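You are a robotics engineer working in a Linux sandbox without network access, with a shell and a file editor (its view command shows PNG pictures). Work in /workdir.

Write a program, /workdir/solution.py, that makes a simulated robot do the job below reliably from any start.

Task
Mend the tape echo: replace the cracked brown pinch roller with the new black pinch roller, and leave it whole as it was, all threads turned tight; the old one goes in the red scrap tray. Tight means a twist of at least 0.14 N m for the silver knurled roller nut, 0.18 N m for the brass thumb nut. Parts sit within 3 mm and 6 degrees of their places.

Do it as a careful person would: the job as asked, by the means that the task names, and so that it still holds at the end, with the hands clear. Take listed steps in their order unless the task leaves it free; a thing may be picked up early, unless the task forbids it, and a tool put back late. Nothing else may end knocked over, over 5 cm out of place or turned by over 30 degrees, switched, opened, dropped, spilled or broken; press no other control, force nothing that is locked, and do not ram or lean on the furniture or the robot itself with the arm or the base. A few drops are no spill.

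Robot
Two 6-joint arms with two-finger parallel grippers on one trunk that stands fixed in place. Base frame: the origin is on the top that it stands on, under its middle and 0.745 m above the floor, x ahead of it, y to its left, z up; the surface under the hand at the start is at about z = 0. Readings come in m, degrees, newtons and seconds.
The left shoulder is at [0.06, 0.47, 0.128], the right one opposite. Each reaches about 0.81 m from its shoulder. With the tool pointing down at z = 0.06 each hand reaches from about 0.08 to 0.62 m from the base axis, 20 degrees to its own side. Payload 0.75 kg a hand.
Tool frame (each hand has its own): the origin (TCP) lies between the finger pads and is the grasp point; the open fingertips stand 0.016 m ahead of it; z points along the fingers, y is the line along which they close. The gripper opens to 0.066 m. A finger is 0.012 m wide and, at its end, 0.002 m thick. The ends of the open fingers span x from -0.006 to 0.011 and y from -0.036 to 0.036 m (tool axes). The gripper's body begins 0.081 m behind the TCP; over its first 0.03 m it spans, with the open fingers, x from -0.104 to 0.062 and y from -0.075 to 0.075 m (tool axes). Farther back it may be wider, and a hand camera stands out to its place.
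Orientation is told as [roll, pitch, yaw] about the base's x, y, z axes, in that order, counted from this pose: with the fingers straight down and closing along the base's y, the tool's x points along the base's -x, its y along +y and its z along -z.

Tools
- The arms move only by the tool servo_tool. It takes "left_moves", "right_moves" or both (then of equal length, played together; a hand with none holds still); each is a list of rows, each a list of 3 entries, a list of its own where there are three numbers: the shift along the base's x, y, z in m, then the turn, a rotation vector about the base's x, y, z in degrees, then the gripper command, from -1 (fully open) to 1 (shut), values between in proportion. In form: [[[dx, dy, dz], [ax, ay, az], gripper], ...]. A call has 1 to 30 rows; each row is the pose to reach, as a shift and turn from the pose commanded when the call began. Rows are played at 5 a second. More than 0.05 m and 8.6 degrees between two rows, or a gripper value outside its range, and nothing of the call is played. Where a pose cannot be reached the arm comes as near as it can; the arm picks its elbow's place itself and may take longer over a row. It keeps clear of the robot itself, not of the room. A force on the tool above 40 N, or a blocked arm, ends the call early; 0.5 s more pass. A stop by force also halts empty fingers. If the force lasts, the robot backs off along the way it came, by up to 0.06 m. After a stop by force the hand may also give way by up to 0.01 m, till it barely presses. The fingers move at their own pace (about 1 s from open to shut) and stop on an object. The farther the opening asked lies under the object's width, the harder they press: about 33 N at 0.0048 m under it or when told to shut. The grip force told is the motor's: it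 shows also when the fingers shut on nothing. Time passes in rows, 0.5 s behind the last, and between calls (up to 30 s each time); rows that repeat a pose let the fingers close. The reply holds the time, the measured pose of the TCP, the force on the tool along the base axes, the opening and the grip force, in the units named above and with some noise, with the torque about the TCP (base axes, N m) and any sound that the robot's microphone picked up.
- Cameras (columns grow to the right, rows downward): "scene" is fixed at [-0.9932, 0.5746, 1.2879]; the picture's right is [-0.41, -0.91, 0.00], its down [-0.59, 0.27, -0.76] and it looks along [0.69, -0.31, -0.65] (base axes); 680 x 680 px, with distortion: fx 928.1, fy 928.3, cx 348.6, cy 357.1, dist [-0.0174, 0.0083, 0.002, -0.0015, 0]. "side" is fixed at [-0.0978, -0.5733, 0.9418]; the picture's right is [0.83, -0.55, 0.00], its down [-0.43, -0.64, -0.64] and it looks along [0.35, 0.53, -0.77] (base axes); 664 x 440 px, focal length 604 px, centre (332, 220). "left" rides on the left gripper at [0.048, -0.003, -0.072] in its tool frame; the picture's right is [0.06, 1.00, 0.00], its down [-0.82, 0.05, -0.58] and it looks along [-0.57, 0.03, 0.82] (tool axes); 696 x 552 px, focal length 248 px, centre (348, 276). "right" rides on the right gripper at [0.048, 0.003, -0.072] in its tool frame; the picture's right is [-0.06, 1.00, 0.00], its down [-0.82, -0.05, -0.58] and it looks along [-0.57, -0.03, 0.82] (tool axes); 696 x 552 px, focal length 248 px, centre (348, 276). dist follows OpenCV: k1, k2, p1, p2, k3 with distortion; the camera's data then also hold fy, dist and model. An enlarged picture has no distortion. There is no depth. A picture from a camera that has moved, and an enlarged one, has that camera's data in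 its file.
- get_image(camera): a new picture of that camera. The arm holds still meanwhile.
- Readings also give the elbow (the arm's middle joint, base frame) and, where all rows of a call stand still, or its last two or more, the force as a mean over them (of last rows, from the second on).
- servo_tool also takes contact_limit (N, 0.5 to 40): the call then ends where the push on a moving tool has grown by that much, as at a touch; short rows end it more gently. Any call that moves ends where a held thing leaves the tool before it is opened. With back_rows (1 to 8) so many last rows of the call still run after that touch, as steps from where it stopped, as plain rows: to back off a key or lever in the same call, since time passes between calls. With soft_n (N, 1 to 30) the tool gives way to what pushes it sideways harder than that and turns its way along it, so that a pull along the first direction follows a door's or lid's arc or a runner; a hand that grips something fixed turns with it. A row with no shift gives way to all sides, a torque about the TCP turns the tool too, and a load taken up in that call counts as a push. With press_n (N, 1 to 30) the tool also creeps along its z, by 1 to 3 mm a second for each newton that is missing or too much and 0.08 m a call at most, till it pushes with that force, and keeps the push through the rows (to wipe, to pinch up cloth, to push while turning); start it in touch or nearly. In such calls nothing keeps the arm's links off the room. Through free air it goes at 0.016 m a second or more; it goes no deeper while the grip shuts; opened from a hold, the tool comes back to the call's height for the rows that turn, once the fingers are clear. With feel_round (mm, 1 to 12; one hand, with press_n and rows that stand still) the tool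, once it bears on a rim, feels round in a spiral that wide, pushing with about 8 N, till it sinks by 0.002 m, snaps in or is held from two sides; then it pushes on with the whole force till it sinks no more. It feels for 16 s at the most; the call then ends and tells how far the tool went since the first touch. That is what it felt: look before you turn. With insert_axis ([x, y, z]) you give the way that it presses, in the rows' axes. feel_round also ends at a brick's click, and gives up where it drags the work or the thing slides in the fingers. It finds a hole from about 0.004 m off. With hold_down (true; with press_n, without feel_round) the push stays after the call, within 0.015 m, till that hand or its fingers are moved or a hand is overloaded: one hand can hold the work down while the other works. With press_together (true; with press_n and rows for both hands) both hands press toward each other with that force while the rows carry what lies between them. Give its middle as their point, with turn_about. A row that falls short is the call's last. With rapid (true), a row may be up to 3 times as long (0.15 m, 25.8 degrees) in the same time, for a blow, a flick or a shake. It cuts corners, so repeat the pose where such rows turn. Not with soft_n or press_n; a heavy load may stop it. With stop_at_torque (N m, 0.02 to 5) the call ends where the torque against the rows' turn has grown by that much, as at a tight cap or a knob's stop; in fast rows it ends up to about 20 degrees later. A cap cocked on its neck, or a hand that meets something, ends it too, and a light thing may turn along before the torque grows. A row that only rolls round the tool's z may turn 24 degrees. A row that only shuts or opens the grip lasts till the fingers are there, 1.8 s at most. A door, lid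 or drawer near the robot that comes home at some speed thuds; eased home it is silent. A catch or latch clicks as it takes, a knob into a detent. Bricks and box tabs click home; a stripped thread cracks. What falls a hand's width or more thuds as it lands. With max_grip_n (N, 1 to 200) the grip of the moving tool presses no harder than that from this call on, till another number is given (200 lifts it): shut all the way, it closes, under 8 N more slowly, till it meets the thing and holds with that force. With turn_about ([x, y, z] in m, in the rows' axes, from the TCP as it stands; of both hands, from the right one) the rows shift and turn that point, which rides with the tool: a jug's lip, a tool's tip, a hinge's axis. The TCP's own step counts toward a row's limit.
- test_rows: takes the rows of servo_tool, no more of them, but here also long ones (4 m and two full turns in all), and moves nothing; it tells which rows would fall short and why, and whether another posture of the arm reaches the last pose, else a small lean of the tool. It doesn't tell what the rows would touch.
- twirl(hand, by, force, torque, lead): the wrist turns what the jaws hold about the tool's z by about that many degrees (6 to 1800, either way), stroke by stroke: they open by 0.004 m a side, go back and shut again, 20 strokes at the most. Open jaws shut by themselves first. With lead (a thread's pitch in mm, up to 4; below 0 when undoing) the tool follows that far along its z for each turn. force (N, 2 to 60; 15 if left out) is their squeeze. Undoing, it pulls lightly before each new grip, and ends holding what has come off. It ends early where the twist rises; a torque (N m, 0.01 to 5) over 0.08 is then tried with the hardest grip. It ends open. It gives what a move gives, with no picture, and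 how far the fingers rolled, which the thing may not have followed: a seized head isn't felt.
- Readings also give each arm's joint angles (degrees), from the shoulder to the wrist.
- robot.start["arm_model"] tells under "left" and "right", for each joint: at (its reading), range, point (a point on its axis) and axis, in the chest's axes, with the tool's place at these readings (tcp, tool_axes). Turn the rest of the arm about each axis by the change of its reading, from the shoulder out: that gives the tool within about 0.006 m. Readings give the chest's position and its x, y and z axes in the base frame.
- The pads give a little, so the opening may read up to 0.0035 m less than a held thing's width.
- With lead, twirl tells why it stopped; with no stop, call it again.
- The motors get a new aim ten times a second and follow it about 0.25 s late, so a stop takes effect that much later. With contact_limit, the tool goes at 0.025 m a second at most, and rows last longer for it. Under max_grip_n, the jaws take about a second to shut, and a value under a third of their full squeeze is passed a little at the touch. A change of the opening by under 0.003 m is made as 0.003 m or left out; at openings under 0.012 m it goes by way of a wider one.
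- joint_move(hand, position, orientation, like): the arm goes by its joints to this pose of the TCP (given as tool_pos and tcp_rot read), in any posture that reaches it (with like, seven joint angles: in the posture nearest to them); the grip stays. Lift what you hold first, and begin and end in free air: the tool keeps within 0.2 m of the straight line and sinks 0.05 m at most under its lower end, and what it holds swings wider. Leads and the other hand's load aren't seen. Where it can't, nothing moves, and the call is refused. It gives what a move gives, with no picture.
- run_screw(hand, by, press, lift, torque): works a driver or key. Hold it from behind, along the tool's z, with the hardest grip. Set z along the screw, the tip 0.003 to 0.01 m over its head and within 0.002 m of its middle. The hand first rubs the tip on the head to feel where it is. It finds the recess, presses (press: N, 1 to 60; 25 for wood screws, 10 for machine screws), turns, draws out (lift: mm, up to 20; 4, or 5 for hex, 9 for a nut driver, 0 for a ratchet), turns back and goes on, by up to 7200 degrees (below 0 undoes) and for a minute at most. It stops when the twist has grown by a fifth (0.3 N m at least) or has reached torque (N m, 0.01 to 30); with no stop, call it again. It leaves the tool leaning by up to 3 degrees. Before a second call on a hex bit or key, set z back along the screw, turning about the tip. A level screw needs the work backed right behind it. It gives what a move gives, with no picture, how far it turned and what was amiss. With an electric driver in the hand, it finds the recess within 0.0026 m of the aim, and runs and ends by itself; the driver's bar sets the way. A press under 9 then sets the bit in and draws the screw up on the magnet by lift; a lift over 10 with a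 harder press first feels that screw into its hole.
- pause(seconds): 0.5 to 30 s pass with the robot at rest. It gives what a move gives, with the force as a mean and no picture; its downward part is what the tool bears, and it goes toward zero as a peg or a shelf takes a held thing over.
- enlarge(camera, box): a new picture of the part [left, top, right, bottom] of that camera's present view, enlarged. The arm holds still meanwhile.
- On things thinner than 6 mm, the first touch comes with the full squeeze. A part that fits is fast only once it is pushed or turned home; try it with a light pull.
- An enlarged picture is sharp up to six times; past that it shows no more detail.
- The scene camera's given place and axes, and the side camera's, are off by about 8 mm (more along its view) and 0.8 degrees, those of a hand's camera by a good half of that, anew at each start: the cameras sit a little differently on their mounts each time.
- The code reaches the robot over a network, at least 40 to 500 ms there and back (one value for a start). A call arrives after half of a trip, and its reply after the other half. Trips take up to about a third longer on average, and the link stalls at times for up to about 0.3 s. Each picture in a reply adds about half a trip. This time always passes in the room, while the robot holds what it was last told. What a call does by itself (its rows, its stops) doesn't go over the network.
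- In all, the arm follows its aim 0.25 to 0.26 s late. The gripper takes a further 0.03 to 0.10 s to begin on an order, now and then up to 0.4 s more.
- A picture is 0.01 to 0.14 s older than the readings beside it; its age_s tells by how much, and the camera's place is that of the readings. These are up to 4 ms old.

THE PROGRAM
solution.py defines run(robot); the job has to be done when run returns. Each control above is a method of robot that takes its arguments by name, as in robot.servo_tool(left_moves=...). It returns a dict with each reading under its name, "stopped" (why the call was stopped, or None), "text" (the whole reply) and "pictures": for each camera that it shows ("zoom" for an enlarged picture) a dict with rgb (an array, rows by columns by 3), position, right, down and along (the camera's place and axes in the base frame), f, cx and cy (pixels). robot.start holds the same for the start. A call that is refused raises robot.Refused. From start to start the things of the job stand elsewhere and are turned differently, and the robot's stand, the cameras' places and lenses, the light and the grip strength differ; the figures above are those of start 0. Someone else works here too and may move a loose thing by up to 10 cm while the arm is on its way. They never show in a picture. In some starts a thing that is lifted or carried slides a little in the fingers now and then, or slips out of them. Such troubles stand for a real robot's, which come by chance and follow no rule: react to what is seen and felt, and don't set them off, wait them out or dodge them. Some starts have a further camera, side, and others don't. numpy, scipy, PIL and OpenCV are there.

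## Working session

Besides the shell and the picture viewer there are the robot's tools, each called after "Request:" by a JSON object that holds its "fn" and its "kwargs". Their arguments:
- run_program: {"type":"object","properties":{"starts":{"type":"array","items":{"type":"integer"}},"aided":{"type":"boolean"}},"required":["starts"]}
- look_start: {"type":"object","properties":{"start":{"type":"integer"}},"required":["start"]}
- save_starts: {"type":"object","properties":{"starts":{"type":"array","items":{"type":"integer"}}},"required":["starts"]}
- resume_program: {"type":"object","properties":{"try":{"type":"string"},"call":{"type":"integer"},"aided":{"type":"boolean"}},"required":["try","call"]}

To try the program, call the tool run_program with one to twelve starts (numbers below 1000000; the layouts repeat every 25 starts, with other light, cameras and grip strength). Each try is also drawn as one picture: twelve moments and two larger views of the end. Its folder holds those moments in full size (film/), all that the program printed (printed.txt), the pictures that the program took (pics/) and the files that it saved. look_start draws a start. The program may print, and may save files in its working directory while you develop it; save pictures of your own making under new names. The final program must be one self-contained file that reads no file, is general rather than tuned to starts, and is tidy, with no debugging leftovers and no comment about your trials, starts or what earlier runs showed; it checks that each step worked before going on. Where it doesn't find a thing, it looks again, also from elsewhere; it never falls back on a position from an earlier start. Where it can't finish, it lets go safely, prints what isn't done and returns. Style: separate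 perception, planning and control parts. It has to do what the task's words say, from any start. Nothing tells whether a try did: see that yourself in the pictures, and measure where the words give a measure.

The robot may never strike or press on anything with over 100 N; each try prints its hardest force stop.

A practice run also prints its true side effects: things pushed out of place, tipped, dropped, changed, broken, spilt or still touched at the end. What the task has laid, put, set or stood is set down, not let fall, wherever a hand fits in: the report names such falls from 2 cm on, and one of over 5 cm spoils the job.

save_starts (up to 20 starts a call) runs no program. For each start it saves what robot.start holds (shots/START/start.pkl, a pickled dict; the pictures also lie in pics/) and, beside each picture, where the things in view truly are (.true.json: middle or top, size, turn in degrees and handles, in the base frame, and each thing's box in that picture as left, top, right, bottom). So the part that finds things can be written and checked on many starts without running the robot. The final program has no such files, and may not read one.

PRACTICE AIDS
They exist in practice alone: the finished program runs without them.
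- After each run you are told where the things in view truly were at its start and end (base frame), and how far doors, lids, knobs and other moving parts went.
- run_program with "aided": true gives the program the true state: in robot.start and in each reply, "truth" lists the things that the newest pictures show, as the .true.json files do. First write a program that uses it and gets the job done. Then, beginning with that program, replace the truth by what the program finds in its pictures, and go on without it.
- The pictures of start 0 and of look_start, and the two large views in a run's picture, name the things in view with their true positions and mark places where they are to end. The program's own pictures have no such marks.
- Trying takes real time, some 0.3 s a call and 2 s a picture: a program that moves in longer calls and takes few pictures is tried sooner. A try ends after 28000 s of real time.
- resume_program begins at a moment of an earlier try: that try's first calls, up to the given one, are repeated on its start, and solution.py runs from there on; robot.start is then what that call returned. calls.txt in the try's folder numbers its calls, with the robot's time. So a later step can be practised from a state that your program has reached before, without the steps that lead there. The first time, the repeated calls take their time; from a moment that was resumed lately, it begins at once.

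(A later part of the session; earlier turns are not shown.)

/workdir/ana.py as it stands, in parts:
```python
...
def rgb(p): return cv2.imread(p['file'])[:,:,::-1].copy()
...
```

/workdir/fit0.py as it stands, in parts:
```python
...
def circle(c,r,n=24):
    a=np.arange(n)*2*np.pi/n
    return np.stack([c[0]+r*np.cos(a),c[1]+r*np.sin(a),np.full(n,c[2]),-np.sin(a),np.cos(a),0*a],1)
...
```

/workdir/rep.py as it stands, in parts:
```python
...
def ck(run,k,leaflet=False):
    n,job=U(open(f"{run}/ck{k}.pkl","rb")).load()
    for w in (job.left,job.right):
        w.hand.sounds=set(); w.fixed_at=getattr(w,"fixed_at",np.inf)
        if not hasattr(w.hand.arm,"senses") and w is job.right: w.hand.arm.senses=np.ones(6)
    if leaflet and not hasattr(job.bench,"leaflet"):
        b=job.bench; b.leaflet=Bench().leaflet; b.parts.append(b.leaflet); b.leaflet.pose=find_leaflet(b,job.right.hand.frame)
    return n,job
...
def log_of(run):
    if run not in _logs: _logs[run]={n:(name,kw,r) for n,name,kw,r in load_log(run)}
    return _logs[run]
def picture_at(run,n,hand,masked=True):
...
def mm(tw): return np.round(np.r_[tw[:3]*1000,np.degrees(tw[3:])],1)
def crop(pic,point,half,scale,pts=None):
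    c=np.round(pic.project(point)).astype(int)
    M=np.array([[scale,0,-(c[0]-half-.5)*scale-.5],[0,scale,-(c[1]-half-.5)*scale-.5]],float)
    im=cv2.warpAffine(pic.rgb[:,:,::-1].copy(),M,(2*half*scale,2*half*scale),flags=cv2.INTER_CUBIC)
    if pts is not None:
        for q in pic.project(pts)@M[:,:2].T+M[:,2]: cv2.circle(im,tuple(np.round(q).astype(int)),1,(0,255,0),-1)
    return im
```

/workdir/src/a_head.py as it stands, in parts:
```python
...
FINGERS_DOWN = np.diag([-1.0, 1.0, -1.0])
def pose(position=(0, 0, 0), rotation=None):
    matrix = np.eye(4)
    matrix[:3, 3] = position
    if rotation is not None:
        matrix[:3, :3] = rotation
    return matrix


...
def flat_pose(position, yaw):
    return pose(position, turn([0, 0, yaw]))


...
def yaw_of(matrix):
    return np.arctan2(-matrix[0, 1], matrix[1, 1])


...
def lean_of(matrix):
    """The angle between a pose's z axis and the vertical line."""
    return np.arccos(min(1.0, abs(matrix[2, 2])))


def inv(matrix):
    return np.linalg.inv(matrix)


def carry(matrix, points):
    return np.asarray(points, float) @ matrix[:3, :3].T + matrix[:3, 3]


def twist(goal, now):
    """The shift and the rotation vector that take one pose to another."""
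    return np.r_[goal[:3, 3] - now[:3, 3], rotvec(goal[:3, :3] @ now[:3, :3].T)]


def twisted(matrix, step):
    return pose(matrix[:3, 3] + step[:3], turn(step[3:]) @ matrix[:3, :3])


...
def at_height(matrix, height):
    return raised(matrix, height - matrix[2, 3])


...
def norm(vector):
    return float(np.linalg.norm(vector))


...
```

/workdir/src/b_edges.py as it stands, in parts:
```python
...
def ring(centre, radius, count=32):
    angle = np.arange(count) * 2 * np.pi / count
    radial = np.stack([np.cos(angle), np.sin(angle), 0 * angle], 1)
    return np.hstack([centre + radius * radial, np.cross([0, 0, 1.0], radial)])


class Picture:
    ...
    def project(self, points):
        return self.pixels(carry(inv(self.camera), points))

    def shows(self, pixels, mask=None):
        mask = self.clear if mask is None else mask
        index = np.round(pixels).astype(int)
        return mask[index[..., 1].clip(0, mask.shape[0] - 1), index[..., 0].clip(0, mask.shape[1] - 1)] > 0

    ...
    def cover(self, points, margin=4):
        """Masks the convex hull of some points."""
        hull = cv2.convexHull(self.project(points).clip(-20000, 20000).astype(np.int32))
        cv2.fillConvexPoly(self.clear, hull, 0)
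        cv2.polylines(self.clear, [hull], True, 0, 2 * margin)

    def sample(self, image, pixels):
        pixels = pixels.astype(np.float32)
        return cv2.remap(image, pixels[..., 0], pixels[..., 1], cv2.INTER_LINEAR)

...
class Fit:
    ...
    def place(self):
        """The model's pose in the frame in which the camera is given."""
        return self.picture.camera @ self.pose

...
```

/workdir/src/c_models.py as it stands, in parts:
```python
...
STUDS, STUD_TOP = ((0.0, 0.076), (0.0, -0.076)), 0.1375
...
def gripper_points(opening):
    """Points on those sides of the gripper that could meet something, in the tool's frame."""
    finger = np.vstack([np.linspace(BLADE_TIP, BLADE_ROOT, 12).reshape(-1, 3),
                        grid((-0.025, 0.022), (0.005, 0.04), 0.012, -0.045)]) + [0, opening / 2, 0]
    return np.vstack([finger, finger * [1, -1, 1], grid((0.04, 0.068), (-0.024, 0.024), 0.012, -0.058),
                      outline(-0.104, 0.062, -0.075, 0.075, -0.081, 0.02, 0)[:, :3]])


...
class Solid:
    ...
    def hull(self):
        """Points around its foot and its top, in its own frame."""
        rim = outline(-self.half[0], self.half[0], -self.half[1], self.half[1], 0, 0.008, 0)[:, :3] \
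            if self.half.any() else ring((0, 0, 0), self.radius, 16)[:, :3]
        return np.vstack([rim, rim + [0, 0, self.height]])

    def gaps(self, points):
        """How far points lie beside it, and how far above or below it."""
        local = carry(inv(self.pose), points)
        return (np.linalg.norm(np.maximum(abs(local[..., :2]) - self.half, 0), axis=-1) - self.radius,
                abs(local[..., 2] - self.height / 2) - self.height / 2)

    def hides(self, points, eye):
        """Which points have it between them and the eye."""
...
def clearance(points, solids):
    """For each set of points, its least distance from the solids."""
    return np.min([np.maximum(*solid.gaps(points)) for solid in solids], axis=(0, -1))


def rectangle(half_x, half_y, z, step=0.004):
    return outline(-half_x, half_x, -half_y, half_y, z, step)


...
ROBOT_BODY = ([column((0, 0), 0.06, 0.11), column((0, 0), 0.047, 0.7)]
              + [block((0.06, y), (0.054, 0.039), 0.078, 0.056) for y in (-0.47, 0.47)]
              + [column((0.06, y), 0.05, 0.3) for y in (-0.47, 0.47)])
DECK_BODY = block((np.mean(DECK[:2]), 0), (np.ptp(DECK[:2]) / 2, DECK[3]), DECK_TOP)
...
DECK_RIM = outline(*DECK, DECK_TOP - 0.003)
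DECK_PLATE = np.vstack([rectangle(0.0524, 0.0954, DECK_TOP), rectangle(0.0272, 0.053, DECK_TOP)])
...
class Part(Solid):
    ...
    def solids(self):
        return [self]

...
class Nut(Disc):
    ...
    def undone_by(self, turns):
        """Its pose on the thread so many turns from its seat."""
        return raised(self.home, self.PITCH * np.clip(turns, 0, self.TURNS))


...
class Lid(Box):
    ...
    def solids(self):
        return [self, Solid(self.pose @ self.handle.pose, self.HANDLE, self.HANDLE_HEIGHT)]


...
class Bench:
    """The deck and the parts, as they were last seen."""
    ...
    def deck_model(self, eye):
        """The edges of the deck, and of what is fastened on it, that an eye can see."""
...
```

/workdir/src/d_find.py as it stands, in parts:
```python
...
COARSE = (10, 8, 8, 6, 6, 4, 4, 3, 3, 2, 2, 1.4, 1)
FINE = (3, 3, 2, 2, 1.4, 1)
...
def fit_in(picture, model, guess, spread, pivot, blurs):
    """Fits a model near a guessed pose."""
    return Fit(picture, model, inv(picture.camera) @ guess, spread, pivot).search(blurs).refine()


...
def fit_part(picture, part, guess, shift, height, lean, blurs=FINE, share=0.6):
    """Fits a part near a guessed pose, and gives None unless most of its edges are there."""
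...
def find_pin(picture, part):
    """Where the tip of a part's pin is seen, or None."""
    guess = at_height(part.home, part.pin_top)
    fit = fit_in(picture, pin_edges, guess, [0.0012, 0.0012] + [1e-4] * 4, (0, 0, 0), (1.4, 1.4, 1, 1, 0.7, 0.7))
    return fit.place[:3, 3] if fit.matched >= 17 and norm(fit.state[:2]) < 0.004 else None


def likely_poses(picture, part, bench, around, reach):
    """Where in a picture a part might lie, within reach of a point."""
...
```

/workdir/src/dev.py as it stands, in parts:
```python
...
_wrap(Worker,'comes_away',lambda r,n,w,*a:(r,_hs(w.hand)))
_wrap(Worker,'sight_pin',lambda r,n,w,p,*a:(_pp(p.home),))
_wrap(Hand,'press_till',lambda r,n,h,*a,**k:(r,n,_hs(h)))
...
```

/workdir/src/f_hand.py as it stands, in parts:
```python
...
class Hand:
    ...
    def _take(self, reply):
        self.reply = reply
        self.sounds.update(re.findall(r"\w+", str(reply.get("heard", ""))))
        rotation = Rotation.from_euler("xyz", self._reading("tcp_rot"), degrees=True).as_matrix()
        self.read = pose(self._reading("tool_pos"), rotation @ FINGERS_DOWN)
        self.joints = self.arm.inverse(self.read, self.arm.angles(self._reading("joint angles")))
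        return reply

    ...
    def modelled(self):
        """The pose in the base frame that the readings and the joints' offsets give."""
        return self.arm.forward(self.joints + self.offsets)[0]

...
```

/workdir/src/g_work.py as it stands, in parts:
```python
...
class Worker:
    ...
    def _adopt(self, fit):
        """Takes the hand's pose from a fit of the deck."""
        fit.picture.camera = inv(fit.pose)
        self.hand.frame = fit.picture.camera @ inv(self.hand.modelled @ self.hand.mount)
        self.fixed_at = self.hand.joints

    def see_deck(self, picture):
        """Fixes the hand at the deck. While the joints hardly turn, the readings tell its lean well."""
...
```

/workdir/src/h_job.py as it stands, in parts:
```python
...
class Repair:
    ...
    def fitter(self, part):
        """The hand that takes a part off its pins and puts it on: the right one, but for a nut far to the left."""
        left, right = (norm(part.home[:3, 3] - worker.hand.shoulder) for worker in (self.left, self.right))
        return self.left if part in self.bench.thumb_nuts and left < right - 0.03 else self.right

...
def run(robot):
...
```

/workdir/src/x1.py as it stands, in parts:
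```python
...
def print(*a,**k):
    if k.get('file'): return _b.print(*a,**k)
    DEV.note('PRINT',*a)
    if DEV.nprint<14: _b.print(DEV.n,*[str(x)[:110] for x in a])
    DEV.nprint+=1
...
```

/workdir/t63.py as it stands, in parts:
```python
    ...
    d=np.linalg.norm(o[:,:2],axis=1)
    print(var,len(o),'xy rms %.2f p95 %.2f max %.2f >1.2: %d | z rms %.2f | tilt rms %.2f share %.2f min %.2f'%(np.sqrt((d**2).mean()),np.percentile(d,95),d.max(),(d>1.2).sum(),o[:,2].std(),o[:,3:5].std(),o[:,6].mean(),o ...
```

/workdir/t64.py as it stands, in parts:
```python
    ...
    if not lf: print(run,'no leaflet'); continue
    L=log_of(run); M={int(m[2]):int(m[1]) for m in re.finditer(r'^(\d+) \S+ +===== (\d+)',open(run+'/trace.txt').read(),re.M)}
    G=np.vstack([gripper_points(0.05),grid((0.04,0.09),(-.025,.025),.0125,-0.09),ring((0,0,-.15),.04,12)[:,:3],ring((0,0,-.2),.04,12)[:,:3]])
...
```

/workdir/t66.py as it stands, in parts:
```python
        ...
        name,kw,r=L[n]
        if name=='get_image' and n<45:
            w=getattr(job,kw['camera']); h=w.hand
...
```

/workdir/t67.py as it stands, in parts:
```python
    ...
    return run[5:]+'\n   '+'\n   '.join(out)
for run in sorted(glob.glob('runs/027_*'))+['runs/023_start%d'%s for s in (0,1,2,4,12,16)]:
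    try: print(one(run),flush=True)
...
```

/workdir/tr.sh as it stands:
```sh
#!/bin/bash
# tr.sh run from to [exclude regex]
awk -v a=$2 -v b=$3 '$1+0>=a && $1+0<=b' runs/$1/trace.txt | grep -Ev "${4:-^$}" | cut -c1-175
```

```bash
cd /workdir && cat > t68.py <<'EOF'
from rep import *
def replay(run,k,n0,n1,side='right',nutk=None,shots=()):
    job=ck(run,k)[1]; w=getattr(job,side); h=w.hand; L=log_of(run); nut=job.bench.thumb_nuts[16-k]; ims=[]
    nut.pose=None
    for n in range(n0,n1):
        name,kw,r=L[n]
        if name!='get_image' or kw['camera']!=side: continue
        p=picture_at(run,n,h,True)
        if abs(h.opening-nut.width)<0.003: p.cover(carry(h.pose@pose((0,0,0.018),FINGERS_DOWN),nut.hull()))
        before=h.pose; ok=w.see_deck(p)
        print(n,ok,mm(twist(h.pose,before)),mm(twist(inv(h.frame),np.eye(4))))
        if n in shots:
            im=cv2.resize(p.rgb[:,:,::-1],None,fx=2,fy=2,interpolation=cv2.INTER_CUBIC)
            e=job.bench.deck_model(p.camera[:3,3]); q=p.project(e[:,:3]); q=q[p.shows(q)]
            for a in q: cv2.circle(im,tuple(np.round(a*2+.5).astype(int)),1,(0,0,255),-1)
            ims.append(im)
    return ims
if len(sys.argv)>1:
    ims=replay('runs/030_start28',16,720,800,shots=(738,790))
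    cv2.imwrite('v1.png',ims[0]); cv2.imwrite('v2.png',ims[1])
EOF
python t68.py 1
```

```text
722 True [ 1.1 -0.1  1.5 -0.5  1.   0. ] [ 273.5 -184.8    0.4   -0.3    0.2  -20.1]
724 True [ 0.1  0.1  0.3 -0.   0.3 -0. ] [ 273.9 -184.9    0.6   -0.3   -0.   -20.1]
732 True [ 0.  -0.1  0.1 -0.1 -0.1  0.1] [ 273.7 -184.8    0.4   -0.2    0.1  -20.2]
736 True [-2.3 -0.7  0.3 -0.   0.   0.1] [ 276.2 -184.8    0.    -0.2    0.   -20.3]
738 True [-0.1  0.5  0.9 -0.2 -0.6 -0.1] [ 274.9 -184.4   -1.1    0.1    0.5  -20.2]
744 True [-1.1  0.4  0.4 -0.2 -0.5 -0.1] [ 274.7 -184.1   -1.8    0.4    1.   -20.1]
750 True [-0.8  0.   0.5 -0.1 -0.4 -0. ] [ 274.5 -183.9   -2.4    0.5    1.4  -20.1]
756 True [-0.9  0.1  0.4 -0.  -0.5  0. ] [ 274.1 -183.9   -2.8    0.6    1.8  -20.1]
762 True [-0.8  0.2  0.4 -0.1 -0.3  0. ] [ 274.1 -183.9   -3.3    0.7    2.1  -20.1]
767 True [ 0.6 -0.3  0.2 -0.1  0.1 -0. ] [ 274.1 -183.4   -3.6    0.7    2.   -20. ]
773 True [ 0.5 -0.  -0.7  0.1  0.3  0. ] [ 274.2 -183.7   -2.8    0.6    1.7  -20.1]
778 True [ 0.6  0.  -0.3  0.   0.3 -0. ] [ 274.4 -183.9   -2.4    0.5    1.4  -20.1]
784 True [-0.2  0.   0.3 -0.1 -0.1 -0. ] [ 274.4 -183.6   -2.8    0.6    1.5  -20.1]
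790 True [ 1.3 -0.5 -0.9  0.1  0.7  0. ] [ 275.1 -183.8   -1.8    0.4    0.8  -20.1]
799 True [ 0.1  0.6  0.1  0.1  0.1 -0. ] [ 274.9 -184.6   -1.7    0.3    0.8  -20. ]
```

View /workdir/v2.png

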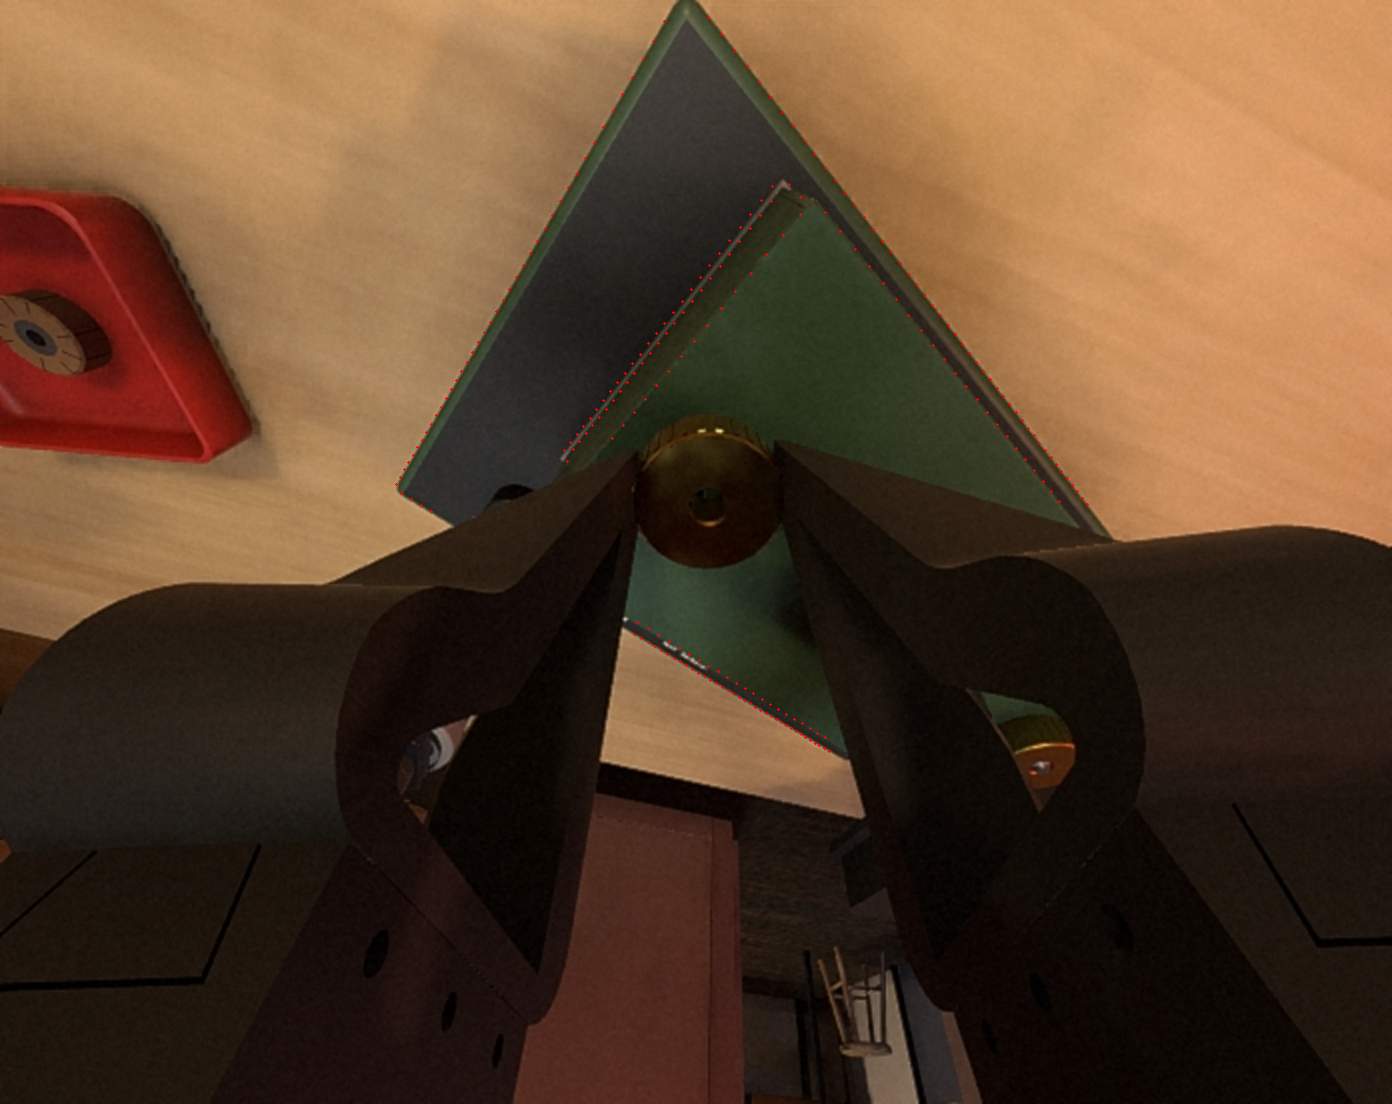

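```bash
cd /workdir && cat > t69.py <<'EOF'
from rep import *
import re,glob,os
from multiprocessing import Pool
runs=[r for r in sorted(glob.glob('runs/027_*')+glob.glob('runs/030_*')) if os.path.exists(r+'/ck16.pkl')]
def events(run):
    T=open(run+'/trace.txt').read()
    M={int(m[2]):int(m[1]) for m in re.finditer(r'^(\d+) \S+ +===== (\d+)',T,re.M)}
    g=lambda w:[int(m[1]) for m in re.finditer(r'^(\d+) \S+ +'+w,T,re.M)]
    return M,g('sight_pin'),g('line_up'),g('>screw_down')
def model(self,eye):
    V=VAR
    lid=self.lid; at=lid.pose if 'm' in V else lid.home
    put=lambda e:np.hstack([carry(at,e[:,:3]),e[:,3:]])
    parts=[DECK_RIM]
    if 'p' in V: parts.append(DECK_PLATE)
    if 'f' in V: parts.append(put(rectangle(*lid.half,0)))
    if 't' in V: parts.append(put(rectangle(*lid.half,lid.height)))
    if 'n' in V: parts=parts[1:]
    edges=np.vstack(parts)
    for part in self.parts:
        if part.pose is not None:
            for solid in part.solids(): edges=edges[~solid.hides(edges[:,:3],eye)]
    return edges
Bench.deck_model=model
def see(w,p,far,near,shift,level):
    h=w.hand; close=abs(h.joints-w.fixed_at).max()<0.15
    if level and (level==2 or not close):
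        m=h.modelled[:3,3]; F=flat_pose((0,0,0),yaw_of(h.frame)); F[:3,3]=carry(h.frame,m)-F[:3,:3]@m
        h.frame=F; p.camera=h.pose@h.mount
    lean=near if close else far
    fit=fit_in(p,w.bench.deck_model,np.eye(4),[shift if close else 0.002]*3+[lean,lean,0.005 if close else 0.012],h.position,FINE)
    if fit.share>0.55: w._adopt(fit)
    return fit
def work(a):
    global VAR
    run,(VAR,far,near,shift,level)=a
    M,S,LU,SD=events(run); L=log_of(run); out=[]
    for k in (15,16):
        job=ck(run,k)[1]; b=job.bench; nut=b.thumb_nuts[16-k]; nut.pose=None; w=job.fitter(nut); h=w.hand
        nominal=nut.home=pose((*STUDS[16-k],0.125)); end=M.get(k+1,max(L))
        sd=[n for n in SD if M[k]<n<=end]; ss=[n for n in S if M[k]<n<=end]
        if not ss or not sd: continue
        if 'm' in VAR:
            j=ck(run,15)[1]; n=max(n for n in range(M[15]-5,M[15]+1) if L[n][0]=='get_image'); p=picture_at(run,n,j.right.hand)
            V=VAR; VAR='p'; f=see(j.right,p,0.012,0.012,0.002,0); VAR=V
            f=fit_in(p,b.lid.model,b.lid.home,[0.002,0.002,1e-4,1e-4,1e-4,0.02],(0,0,0),FINE); b.lid.pose=f.place
        est=[]; pin=None
        for n in range(M[k]+1,sd[0]+8):
            name,kw,r=L[n]
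            if name!='get_image' or kw['camera']!=h.side: continue
            if n>ss[0]+75 and n<sd[0]: continue
            p=picture_at(run,n,h,True)
            if n>sd[0]:
                f=fit_part(p,nut,nut.undone_by(5.6),0.003,0.0005,0.01)
                if not f: break
                true=carry(inv(h.frame),carry(f.place,(0,0,nut.pin_top-f.place[2,3])))
                R=h.frame[:3,:3]
                out+=[(run[5:],k,n2,kind,*(1e3*R@(e-true))[:2],s,tl) for n2,kind,e,s,tl in est]; break
            if DECK_BODY.gaps(h.position)[0]>0.06: continue
            if abs(h.opening-nut.width)<0.003: p.cover(carry(h.pose@pose((0,0,0.018),FINGERS_DOWN),nut.hull()))
            fit=see(w,p,far,near,shift,level)
            tip=lambda:carry(inv(h.frame),at_height(nut.home,nut.pin_top)[:3,3])
            if n in ss:
                est.append((n,'nominal',carry(inv(h.frame),at_height(nominal,nut.pin_top)[:3,3]),fit.share,0))
                t=find_pin(p,nut)
                if t is not None: nut.home=at_height(pose(t),0.125); est.append((n,'pin',tip(),fit.share,0))
            elif n>ss[0]: est.append((n,'last' if n in LU else 'mid',tip(),fit.share,np.degrees(lean_of(h.frame))))
    return out
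if __name__=='rep' or 1:
  for v in sys.argv[1:]:
    var=eval(v); t=time.time(); res=[x for r in runs for x in work((r,var))]
    s=v
    for kind in ('nominal','pin','last'):
        by={}
        for x in res:
            if x[3]==kind: by.setdefault(x[:2],[]).append(x[4:])
        d=np.array([np.sqrt((np.array(e)[:3,:2]**2).sum(1).mean()) for e in by.values()])
        s+=' | %s n%d rms %.2f med %.2f max %.2f'%(kind,len(d),np.sqrt((d**2).mean()),np.median(d),d.max())
    print(s,'share %.2f'%np.mean([x[6] for x in res]),'%.0fs'%(time.time()-t),flush=True)
EOF
(python t69.py "('pft',.012,.005,.002,0)" "('t',.012,.012,.002,0)" "('pft',.008,.001,.001,1)" > a1.txt 2>&1 &) ; python t69.py "('pftm',.012,.005,.002,0)" "('pftm',.008,.001,.001,1)" "('p',.008,.001,.001,1)" ; sleep 20; cat a1.txt
```

```text
('pftm',.012,.005,.002,0) | nominal n35 rms 0.83 med 0.52 max 2.04 | pin n30 rms 0.51 med 0.43 max 0.96 | last n35 rms 1.07 med 0.72 max 2.69 share 0.95 90s
('pftm',.008,.001,.001,1) | nominal n35 rms 0.84 med 0.66 max 2.02 | pin n30 rms 0.48 med 0.40 max 0.78 | last n35 rms 0.87 med 0.53 max 2.46 share 0.92 88s
('p',.008,.001,.001,1) | nominal n35 rms 0.94 med 0.69 max 2.88 | pin n30 rms 0.51 med 0.39 max 1.04 | last n35 rms 0.77 med 0.63 max 1.60 share 0.98 66s
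('pft',.012,.005,.002,0) | nominal n35 rms 1.65 med 1.35 max 3.72 | pin n29 rms 0.56 med 0.34 max 1.17 | last n35 rms 1.20 med 0.75 max 3.61 share 0.92 80s
('t',.012,.012,.002,0) | nominal n35 rms 1.60 med 1.35 max 2.42 | pin n29 rms 0.50 med 0.37 max 0.88 | last n35 rms 1.76 med 0.79 max 5.78 share 0.93 70s
('pft',.008,.001,.001,1) | nominal n35 rms 1.64 med 1.34 max 3.64 | pin n29 rms 0.53 med 0.41 max 1.17 | last n35 rms 0.98 med 0.64 max 2.25 share 0.88 78s
```

```bash
cd /workdir && (python t69.py "('p',.012,.012,.002,0)" "('p',.008,.008,.002,2)" "('p',.005,.005,.002,2)" > a1.txt 2>&1 &) ; ./tr.sh 030_start35 604 640 "nudge" | cut -c1-150 | head -60; grep "_note.*thumb" runs/030_start35/trace.txt | cut -c1-100 | head -12
```

```text
605 1223s  fit_in deck [0.1 1.7 -0.6 -0.3 0.1 0.2] m222 s0.94 d0.3
605 1223s  fit_in lid [-0.1 -1.6 -1.4 1.2 -1.1 -0.1] m126 s0.97 d0.2
605 1223s  _note lid (0.0 0.0 70.0 y-0 l0.0)
606 1224s  grip r (18.9 0.2 194.4 y-0 l15.5) F[1, 1, 1] Mz-0.01 w66.0 g0
606 1224s  CHECKPOINT 15
606 1224s  ===== 15 fit the right brass thumb nut
606 1224s  >reach_for right brass thumb nut
607 1229s   travel 1 (-86.6 -109.8 138.0 y66 l0.0) miss 2.6
608 1229s   fit_in deck [-0.6 0.8 -0.8 0.2 -0.4 -0.2] m226 s0.91 d0.3
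608 1229s   fit_in right brass thumb nut [-2.1 -0.6 0.0 0.5 -1.1 0.0] m74 s0.95 d0.6
608 1229s   _note right brass thumb nut (-86.9 -112.0 70.0 y66 l0.0)
610 1234s   settle 2 [-0.5 -0.0 0.4 -0.4 0.2 -0.0]
611 1234s   fit_in deck [-0.1 2.6 0.0 -0.2 -0.2 -0.2] m196 s0.93 d0.2
611 1234s   fit_in right brass thumb nut [-2.1 -1.3 -0.6 1.1 1.0 -0.0] m73 s0.88 d0.4
611 1234s   _note right brass thumb nut (-86.6 -114.4 70.0 y66 l0.0)
613 1238s   advance 2 of 14.6 left -0.2 r (-86.6 -114.4 87.8 y66 l0.5) F[0, 0, 0] Mz-0.01 w40.0 g0
614 1240s  grip r (-86.4 -114.5 87.9 y66 l0.4) F[1, 0, 0] Mz-0.01 w26.4 g33
616 1243s  travel 2 (-86.4 -114.5 107.9 y66 l0.4) miss 0.2
617 1243s  fit_in right brass thumb nut [-0.2 -0.4 -0.0 1.2 1.5 0.0] m58 s0.89 d0.2
617 1243s  see_load held (0.2 -0.3 17.9 y-0 l0.0)
617 1243s  fit_in deck [-0.2 0.0 0.3 -0.1 -0.0 0.1] m178 s0.99 d0.3
617 1243s  >start_thread right brass thumb nut
618 1246s   <servo_tool> STOP stopped in row 8 (right hand): the held thing left the tool; the commanded pose is now the measured one 
618 1246s  PRINT Setback: the right brass thumb nut slipped out of the fingers
619 1248s  grip r (-86.5 -114.1 165.5 y66 l0.6) F[0, -1, 0] Mz-0.01 w14.1 g0
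620 1250s  >search right brass thumb nut
622 1253s   travel 2 (-70.9 -79.1 221.1 y65 l8.5) miss 2.2
623 1253s   fit_in deck [0.7 -3.7 0.9 0.0 0.3 0.1] m233 s0.91 d0.5
624 1253s   fit_in right brass thumb nut [1.4 0.1 -5.5 4.6 -1.5 -0.0] m47 s0.69 d0.8
624 1253s   _note right brass thumb nut (-85.5 -106.9 64.5 y0 l0.0)
624 1253s  >reach_for right brass thumb nut
624 1253s  PRINT Setback: the right hand has no way to take the right brass thumb nut
625 1257s  >search right brass thumb nut
626 1259s   travel 1 (-70.0 -71.8 221.1 y65 l8.5) miss 1.8
627 1259s   fit_in deck [0.1 0.2 -0.2 -0.0 0.1 0.2] m330 s0.95 d0.4
628 1259s   fit_in right brass thumb nut [0.4 0.9 -5.8 -3.9 2.3 -0.0] m48 s0.71 d0.8
628 1259s   _note right brass thumb nut (-85.6 -107.0 64.2 y0 l0.0)
628 1259s  >reach_for right brass thumb nut
628 1259s  PRINT Setback: the right hand has no way to take the right brass thumb nut
629 1264s  >search right brass thumb nut
630 1266s   travel 1 (-70.0 -71.9 221.1 y65 l8.5) miss 1.5
631 1266s   fit_in deck [0.3 0.3 0.0 0.1 0.0 -0.1] m323 s0.93 d0.4
632 1266s   fit_in right brass thumb nut [0.3 0.9 -5.9 -1.6 0.4 -0.0] m48 s0.71 d0.6
632 1266s   _note right brass thumb nut (-85.7 -107.0 64.1 y0 l0.0)
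632 1266s  >reach_for right brass thumb nut
632 1266s  PRINT Setback: the right hand has no way to take the right brass thumb nut
633 1270s  >search right brass thumb nut
634 1272s   travel 1 (-70.1 -71.9 221.1 y65 l8.5) miss 0.9
635 1272s   fit_in deck [-0.0 -0.8 0.1 -0.1 0.0 -0.0] m324 s0.94 d0.4
636 1272s   fit_in right brass thumb nut [0.5 0.8 -5.5 3.8 -0.7 -0.0] m48 s0.71 d0.8
636 1272s   _note right brass thumb nut (-85.6 -107.0 64.5 y0 l0.0)
636 1272s  >reach_for right brass thumb nut
636 1272s  PRINT Setback: the right hand has no way to take the right brass thumb nut
636 1272s  PRINT NOT DONE fit the right brass thumb nut
637 1277s  travel 1 (31.4 -233.3 296.0 y19 l0.7) miss 1.3
57 138s    _note left brass thumb nut (-0.1 76.8 125.0 y0 l0.0)
62 146s    _note left brass thumb nut (-0.0 76.4 125.0 y0 l0.0)
123 283s   _note left brass thumb nut (-80.8 -59.2 70.0 y2 l0.0)
127 292s    _note right brass thumb nut (-0.1 -76.0 125.0 y0 l0.0)
130 297s    _note right brass thumb nut (-0.0 -75.8 125.0 y0 l0.0)
187 424s   _note right brass thumb nut (-86.6 -109.8 70.0 y66 l0.0)
608 1229s   _note right brass thumb nut (-86.9 -112.0 70.0 y66 l0.0)
611 1234s   _note right brass thumb nut (-86.6 -114.4 70.0 y66 l0.0)
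624 1253s   _note right brass thumb nut (-85.5 -106.9 64.5 y0 l0.0)
628 1259s   _note right brass thumb nut (-85.6 -107.0 64.2 y0 l0.0)
632 1266s   _note right brass thumb nut (-85.7 -107.0 64.1 y0 l0.0)
636 1272s   _note right brass thumb nut (-85.6 -107.0 64.5 y0 l0.0)
```

```bash
cd /workdir && ./tr.sh 030_start43 345 390 "zzz" | cut -c1-150 | head -70; grep "_note new" runs/030_start43/trace.txt | cut -c1-100 | head -12
```

```text
349 727s   advance 6 of 20.0 left 5.7 l (120.3 267.0 20.8 y-90 l0.6) F[-1, 0, 4] Mz0.03 w30.0 g22
349 727s   lower_to -2.0: load (120.3 267.1 3.7 y-90 l0.6)
350 728s   grip l (120.4 267.0 20.8 y-90 l0.6) F[0, 0, 0] Mz0.00 w44.0 g0
352 730s   fit_in old roller [0.2 1.0 0.3 0.2 1.0 0.0] m95 s0.98 d0.4
352 730s   _note old roller (121.4 267.0 4.0 y-90 l0.0)
353 732s  grip r (-44.6 -297.1 302.2 y-26 l0.3) F[0, 0, 1] Mz-0.03 w43.7 g0
353 732s  CHECKPOINT 10
353 732s  ===== 10 fit the new roller
354 736s  travel 1 (322.0 498.1 299.7 y-26 l0.8) miss 0.3
354 736s  >reach_for new roller
355 739s   travel 1 (-123.6 -220.6 76.0 y-10 l0.0) miss 1.1
356 739s   fit_in new roller [-1.6 0.5 4.3 -0.3 0.0 0.0] m83 s0.89 d0.4
356 739s   _note new roller (-125.2 -220.1 12.3 y0 l0.0)
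357 741s   settle 1 [0.2 0.2 -0.4 0.2 0.1 -0.0]
358 741s   fit_in new roller [-0.2 -0.1 0.5 -0.4 -0.1 -0.0] m92 s0.95 d0.3
358 741s   _note new roller (-125.4 -220.1 12.8 y0 l0.0)
360 745s   <servo_tool>  right hand out of reach, approached as far as the arm can: row 3 (row 3: the arm would meet the robot's body; short by 0.005 
361 746s   <servo_tool>  right hand out of reach, approached as far as the arm can: row 1 (row 1: the arm would meet the robot's body; short by 0.004 
362 747s   <servo_tool>  right hand out of reach, approached as far as the arm can: row 1 (row 1: the arm would meet the robot's body; short by 0.003 
362 747s   advance 4 of 17.8 left 6.9 r (-126.0 -220.4 37.7 y-10 l0.5) F[0, -1, 3] Mz0.00 w43.7 g0
362 747s  PRINT Setback: the fingers met something at the new roller
363 749s  >reach_for new roller
364 751s   travel 1 (-125.4 -220.1 80.8 y-20 l0.0) miss 3.6
365 751s   fit_in new roller [0.5 0.1 -0.7 -0.2 0.3 0.0] m81 s0.85 d0.5
365 751s   _note new roller (-124.8 -220.0 12.1 y0 l0.0)
370 761s   settle 5 [4.3 -0.5 -5.9 -0.0 -0.8 -0.1]
371 761s   fit_in new roller [-0.5 -0.1 0.5 -0.3 0.0 0.0] m87 s0.89 d0.3
371 761s   _note new roller (-125.4 -220.1 12.6 y0 l0.0)
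376 769s   settle 5 [3.5 0.1 -6.3 -0.1 -0.7 -0.0]
386 788s   <servo_tool>  right hand out of reach, approached as far as the arm can: row 3 (row 3: the arm would meet the robot's body; short by 0.004 
386 788s   advance 10 of 23.5 left 5.3 r (-132.3 -221.4 35.0 y-19 l2.4) F[5, -2, -2] Mz0.08 w44.2 g1
386 788s  PRINT Setback: the fingers met something at the new roller
387 791s  >reach_for new roller
388 794s   travel 1 (-106.6 -242.4 75.2 y-50 l24.0) miss 9.5
389 794s   fit_in new roller [0.4 -0.1 -0.8 -0.2 0.2 -0.0] m88 s1.00 d0.5
389 794s   _note new roller (-124.9 -220.3 11.8 y0 l0.0)
24 55s  _note new roller (-123.6 -220.6 8.0 y0 l0.0)
356 739s   _note new roller (-125.2 -220.1 12.3 y0 l0.0)
358 741s   _note new roller (-125.4 -220.1 12.8 y0 l0.0)
365 751s   _note new roller (-124.8 -220.0 12.1 y0 l0.0)
371 761s   _note new roller (-125.4 -220.1 12.6 y0 l0.0)
389 794s   _note new roller (-124.9 -220.3 11.8 y0 l0.0)
395 803s   _note new roller (-125.2 -220.1 11.8 y0 l0.0)
405 820s   _note new roller (-124.9 -219.6 11.5 y0 l0.0)
411 830s   _note new roller (-125.3 -219.8 12.3 y0 l0.0)
421 847s   _note new roller (-124.9 -220.0 12.1 y0 l0.0)
427 856s   _note new roller (-125.2 -219.9 12.5 y0 l0.0)
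```

```bash
cd /workdir && ./tr.sh 030_start43 387 436 "nudge|fit_in|_note" | cut -c1-190 | head -50; cat > t70.py <<'EOF'
from rep import *
run='runs/030_start43'; L=log_of(run); job=ck(run,10)[1]; h=job.right.hand; b=job.bench
aim=h.aim
for n in range(354,436):
    name,kw,r=L[n]
    if 'right_moves' not in kw: continue
    rows=[twisted(aim,np.r_[a,np.radians(t)]) for a,t,g in kw['right_moves']]; aim=rows[-1]
    h._take(r)
    c=[clearance(carry(T,gripper_points(0.0443)),ROBOT_BODY)*1e3 for T in rows]
    bad=[l for l in r['text'].split('\n') if 'out of reach' in l]
    if bad or min(c)<6: print(n,np.round(c[-6:],1),'read c %.1f'%(1e3*clearance(carry(h.read,gripper_points(0.0443)),ROBOT_BODY)),np.round(h.read[:3,3],3),np.round(aim[:3,3],3),bad[0][55:200] if bad else '')
EOF
python t70.py
```

```text
387 791s  >reach_for new roller
388 794s   travel 1 (-106.6 -242.4 75.2 y-50 l24.0) miss 9.5
394 803s   settle 5 [8.8 0.2 -6.5 -1.0 -1.3 -0.5]
400 812s   settle 5 [8.2 0.6 -6.5 -0.9 -1.2 -0.5]
401 813s   <servo_tool>  right hand out of reach, approached as far as the arm can: row 1 (row 1: the arm would meet the robot's body; short by 0.006 m and 1.0 degrees)
402 814s   <servo_tool>  right hand out of reach, approached as far as the arm can: row 1 (row 1: the arm would meet the robot's body; short by 0.004 m and 1.0 degrees)
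402 814s   advance 2 of 23.0 left 23.4 r (-125.7 -232.0 50.8 y-49 l26.2) F[2, 1, -1] Mz-0.05 w43.7 g0
402 814s  PRINT Setback: the fingers met something at the new roller
403 816s  >reach_for new roller
404 820s   travel 1 (-108.7 -217.2 78.5 y10 l12.0) miss 6.3
410 830s   settle 5 [5.9 1.0 -9.6 0.2 -0.9 0.0]
416 838s   settle 5 [6.9 1.1 -9.2 0.2 -1.1 0.0]
418 842s   advance 2 of 26.0 left 27.0 r (-127.1 -220.1 56.3 y10 l14.4) F[1, 0, -1] Mz0.01 w43.7 g0
418 842s  PRINT Setback: the fingers met something at the new roller
419 844s  >reach_for new roller
420 847s   travel 1 (-125.3 -219.8 80.3 y-20 l0.0) miss 6.0
426 856s   settle 5 [6.1 0.9 -9.8 -0.1 -1.1 -0.2]
432 865s   settle 5 [5.7 1.2 -10.0 -0.1 -1.0 -0.3]
434 869s   advance 2 of 27.6 left 29.4 r (-135.5 -221.9 58.4 y-19 l2.3) F[-1, -1, -1] Mz-0.03 w43.7 g0
434 869s  PRINT Setback: the fingers met something at the new roller
434 869s  PRINT NOT DONE fit the new roller
435 872s  travel 1 (-45.7 -296.9 301.3 y-26 l0.5) miss 8.1
357 [5.3 3.4 1.9 1.9 1.9 4.4] read c 2.5 [ 0.193 -0.428  0.045] [ 0.196 -0.427  0.046] 
359 [1.8 1.2 1.2 1.2 4.1] read c 2.0 [ 0.193 -0.427  0.037] [ 0.196 -0.427  0.039] 
360 [-1.1 -1.2 -1.2 -1.2 -1.2  1.2] read c 0.2 [ 0.193 -0.427  0.034] [ 0.196 -0.427  0.031] an: row 3 (row 3: the arm would meet the robot's body; short by 0.005 m and 0.0 degrees)
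361 [-1.3 -1.2 -1.2 -1.2  1.2] read c 0.0 [ 0.193 -0.428  0.034] [ 0.195 -0.427  0.029] an: row 1 (row 1: the arm would meet the robot's body; short by 0.004 m and 1.0 degrees)
362 [-1.6 -1.5 -1.3 -1.3 -1.3  1.1] read c -0.2 [ 0.193 -0.428  0.034] [ 0.195 -0.427  0.027] an: row 1 (row 1: the arm would meet the robot's body; short by 0.003 m and 1.0 degrees)
377 [4.1 4.6 4.6 4.6 7. ] read c 3.2 [ 0.189 -0.43   0.048] [ 0.194 -0.428  0.044] 
378 [3.  4.  3.5 3.5 3.5 5.8] read c 2.9 [ 0.189 -0.43   0.045] [ 0.194 -0.428  0.04 ] 
379 [3.3 3.9 3.7 3.7 3.7 5.9] read c 2.9 [ 0.189 -0.43   0.044] [ 0.194 -0.428  0.039] 
380 [3.4 3.  3.5 3.5 3.5 5.8] read c 3.9 [ 0.19  -0.429  0.04 ] [ 0.195 -0.428  0.035] 
381 [2.6 3.1 3.7 3.7 3.7 6. ] read c 4.1 [ 0.19  -0.429  0.038] [ 0.195 -0.427  0.034] 
382 [2.9 3.3 3.9 3.9 3.9 6.4] read c 2.5 [ 0.19  -0.429  0.035] [ 0.195 -0.427  0.03 ] 
383 [2.6 3.4 4.3 4.3 4.3 6.6] read c 2.5 [ 0.19  -0.429  0.034] [ 0.195 -0.427  0.029] 
384 [2.7 3.7 3.  3.  3.  5.6] read c 2.4 [ 0.19  -0.429  0.031] [ 0.196 -0.427  0.026] 
385 [3.4 4.3 4.3 4.3 6.6] read c 1.1 [ 0.189 -0.43   0.031] [ 0.195 -0.427  0.028] 
386 [1.8 3.3 3.  3.  3.  5.6] read c -0.6 [ 0.187 -0.431  0.032] [ 0.196 -0.427  0.026] an: row 3 (row 3: the arm would meet the robot's body; short by 0.004 m and 0.0 degrees)
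387 [ 7.9  9.9 11.8 11.8 11.8  9.6] read c 1.8 [ 0.184 -0.436  0.09 ] [ 0.192 -0.432  0.083] 
401 [1.3 1.3 1.3 1.3 3.8] read c 0.4 [ 0.194 -0.438  0.048] [ 0.197 -0.436  0.041] an: row 1 (row 1: the arm would meet the robot's body; short by 0.006 m and 1.0 degrees)
402 [-0.1  0.6  1.3  1.3  1.3  3.9] read c -0.5 [ 0.193 -0.438  0.048] [ 0.197 -0.435  0.039] an: row 1 (row 1: the arm would meet the robot's body; short by 0.004 m and 1.0 degrees)
417 [2.5 2.9 2.9 2.9 5.1] read c -1.5 [ 0.194 -0.429  0.055] [ 0.2   -0.426  0.047] 
418 [-0.7  1.2  3.   3.   3.   5.2] read c -1.5 [ 0.194 -0.429  0.055] [ 0.2   -0.425  0.046] 
419 [ 8.7 12.3 15.7 15.7 15.7 13.9] read c 17.2 [ 0.2   -0.426  0.112] [ 0.206 -0.423  0.104] 
423 [4.3 6.9 6.9 6.9 9.2] read c 3.6 [ 0.189 -0.431  0.054] [ 0.196 -0.427  0.046] 
433 [3.  3.  3.2 3.2 3.2 5.5] read c -0.3 [ 0.185 -0.434  0.055] [ 0.193 -0.43   0.048] 
434 [0.6 1.9 3.2 3.2 3.2 5.5] read c -0.1 [ 0.185 -0.434  0.055] [ 0.193 -0.43   0.047] 
```

```bash
cd /workdir && cat a1.txt; cat > t71.py <<'EOF'
from rep import *
run='runs/030_start35'; L=log_of(run); job=ck(run,15)[1]; w=job.right; h=w.hand; b=job.bench; nut=b.thumb_nuts[1]; nut.pose=None
p=picture_at(run,627,h); w.see_deck(p); w.see_deck(p)
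z=picture_at(run,628,h)
G=likely_poses(p,nut,b,h.position,0.3); ims=[]
for g in G[:1]:
    print(mm(twist(g,np.eye(4))))
    for args in ((0.006,0.006,0.2,COARSE),(0.006,0.001,0.2,COARSE),(0.006,0.001,0.05,COARSE)):
        f=fit_part(z,nut,g,*args,share=0.3); print(args[:3],mm(twist(f.place,np.eye(4))),f.matched,round(f.share,2))
        ims.append(crop(z,g[:3,3],70,3,carry(f.place,nut.model(carry(inv(f.place),z.camera[:3,3]))[:,:3])))
cv2.imwrite('v1.png',np.hstack(ims))
EOF
python t71.py
```

```text
[ -86.1 -106.3   70.     0.     0.     0. ]
(0.006, 0.006, 0.2) [ -85.3 -106.5   64.2    2.9   -2.3   -0. ] 48 0.71
(0.006, 0.001, 0.2) [ -87.  -109.1   70.5  -11.2    9.1    0. ] 47 0.64
(0.006, 0.001, 0.05) [ -85.2 -107.2   70.    -0.1    0.    -0. ] 40 0.59
```

View /workdir/v1.png

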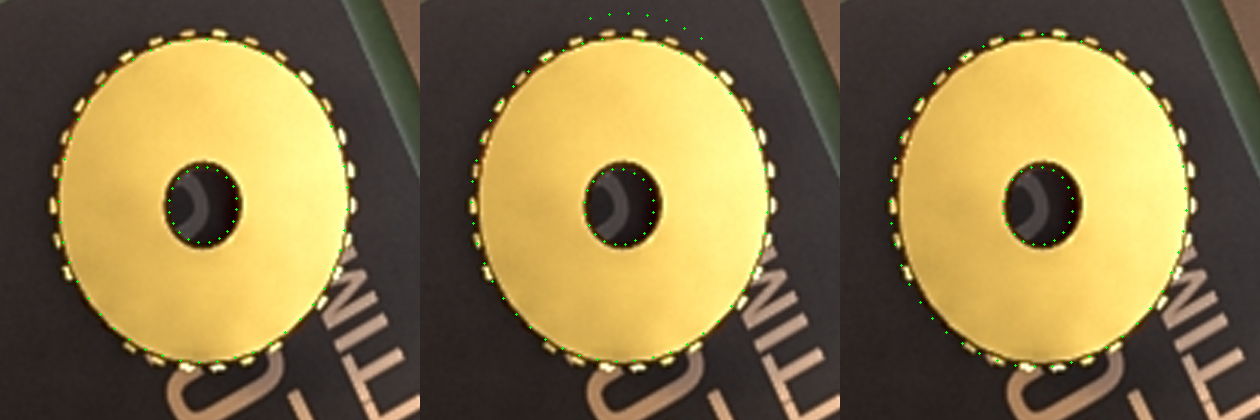

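```bash
cd /workdir && cat a1.txt; cat > t72.py <<'EOF'
from rep import *
import re,glob,os
runs=[r for r in sorted(glob.glob('runs/030_*')) if os.path.exists(r+'/ck16.pkl')]
rows={}
sheet={}
for run in runs:
    T=open(run+'/trace.txt').read(); L=log_of(run)
    M={int(m[2]):int(m[1]) for m in re.finditer(r'^(\d+) \S+ +===== (\d+)',T,re.M)}
    for k,name in ((11,'spacer'),(12,'roller_nut'),(15,None)):
        job=ck(run,k)[1]; b=job.bench; part=getattr(b,name) if name else b.thumb_nuts[1]; h=job.right.hand
        ms=[m for m in re.finditer(r'^(\d+) \S+ +see_load held \((\S+) (\S+) (\S+) ',T,re.M) if M[k]<int(m[1])<=M[k+1]][:3]
        for m in ms[1:2]:
            n=int(m[1]); p=picture_at(run,n,h); held=pose([float(m[i])/1e3 for i in (2,3,4)],FINGERS_DOWN); place=h.pose@held
            ims=crop(p,carry(place,(0,0,part.height/2)),45,4)
            sheet.setdefault(part.name,[]).append(ims)
            out=[]
            for z,r0,rr in ((part.height,part.radius,np.arange(-1.5,1.5,.05)),(part.height,0.00325,np.arange(-1,1.2,.05))):
                prof=[]
                for d in rr:
                    a=ring((0,0,z),r0+d*1e-3-1e-4,90)[:,:3]; c=ring((0,0,z),r0+d*1e-3+1e-4,90)[:,:3]
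                    qa,qc=p.project(carry(place,a)),p.project(carry(place,c)); ok=p.shows(qa)
                    prof.append(np.sqrt(np.linalg.norm(p.sample(p.image,qa[None])[0]-p.sample(p.image,qc[None])[0],axis=1))[ok].mean())
                out.append(r0*1e3+rr[np.argmax(prof)])
            rows.setdefault(part.name,[]).append(out)
for k,v in rows.items(): print(k,np.round(np.array(v).T,2).tolist())
cv2.imwrite('v1.png',np.vstack([np.hstack(v[:5]) for v in sheet.values()]))
EOF
python t72.py
```

```text
spacer [[10.55, 10.7, 10.95, 10.55, 10.7, 10.6, 10.65, 10.65, 10.85, 11.05], [3.45, 3.25, 3.55, 3.65, 3.35, 3.3, 3.55, 3.5, 3.55, 3.45]]
silver roller nut [[12.0, 12.05, 12.1, 12.15, 11.95, 12.15, 12.05, 12.05, 12.05, 11.95], [3.65, 3.75, 3.55, 3.55, 3.75, 3.65, 3.9, 3.8, 3.8, 3.75]]
right brass thumb nut [[14.15, 13.65, 13.65, 14.1, 13.4, 13.75, 13.95, 13.95, 13.9, 13.85], [3.25, 3.2, 3.8, 3.4, 3.85, 3.25, 3.25, 3.3, 3.3, 3.3]]
```

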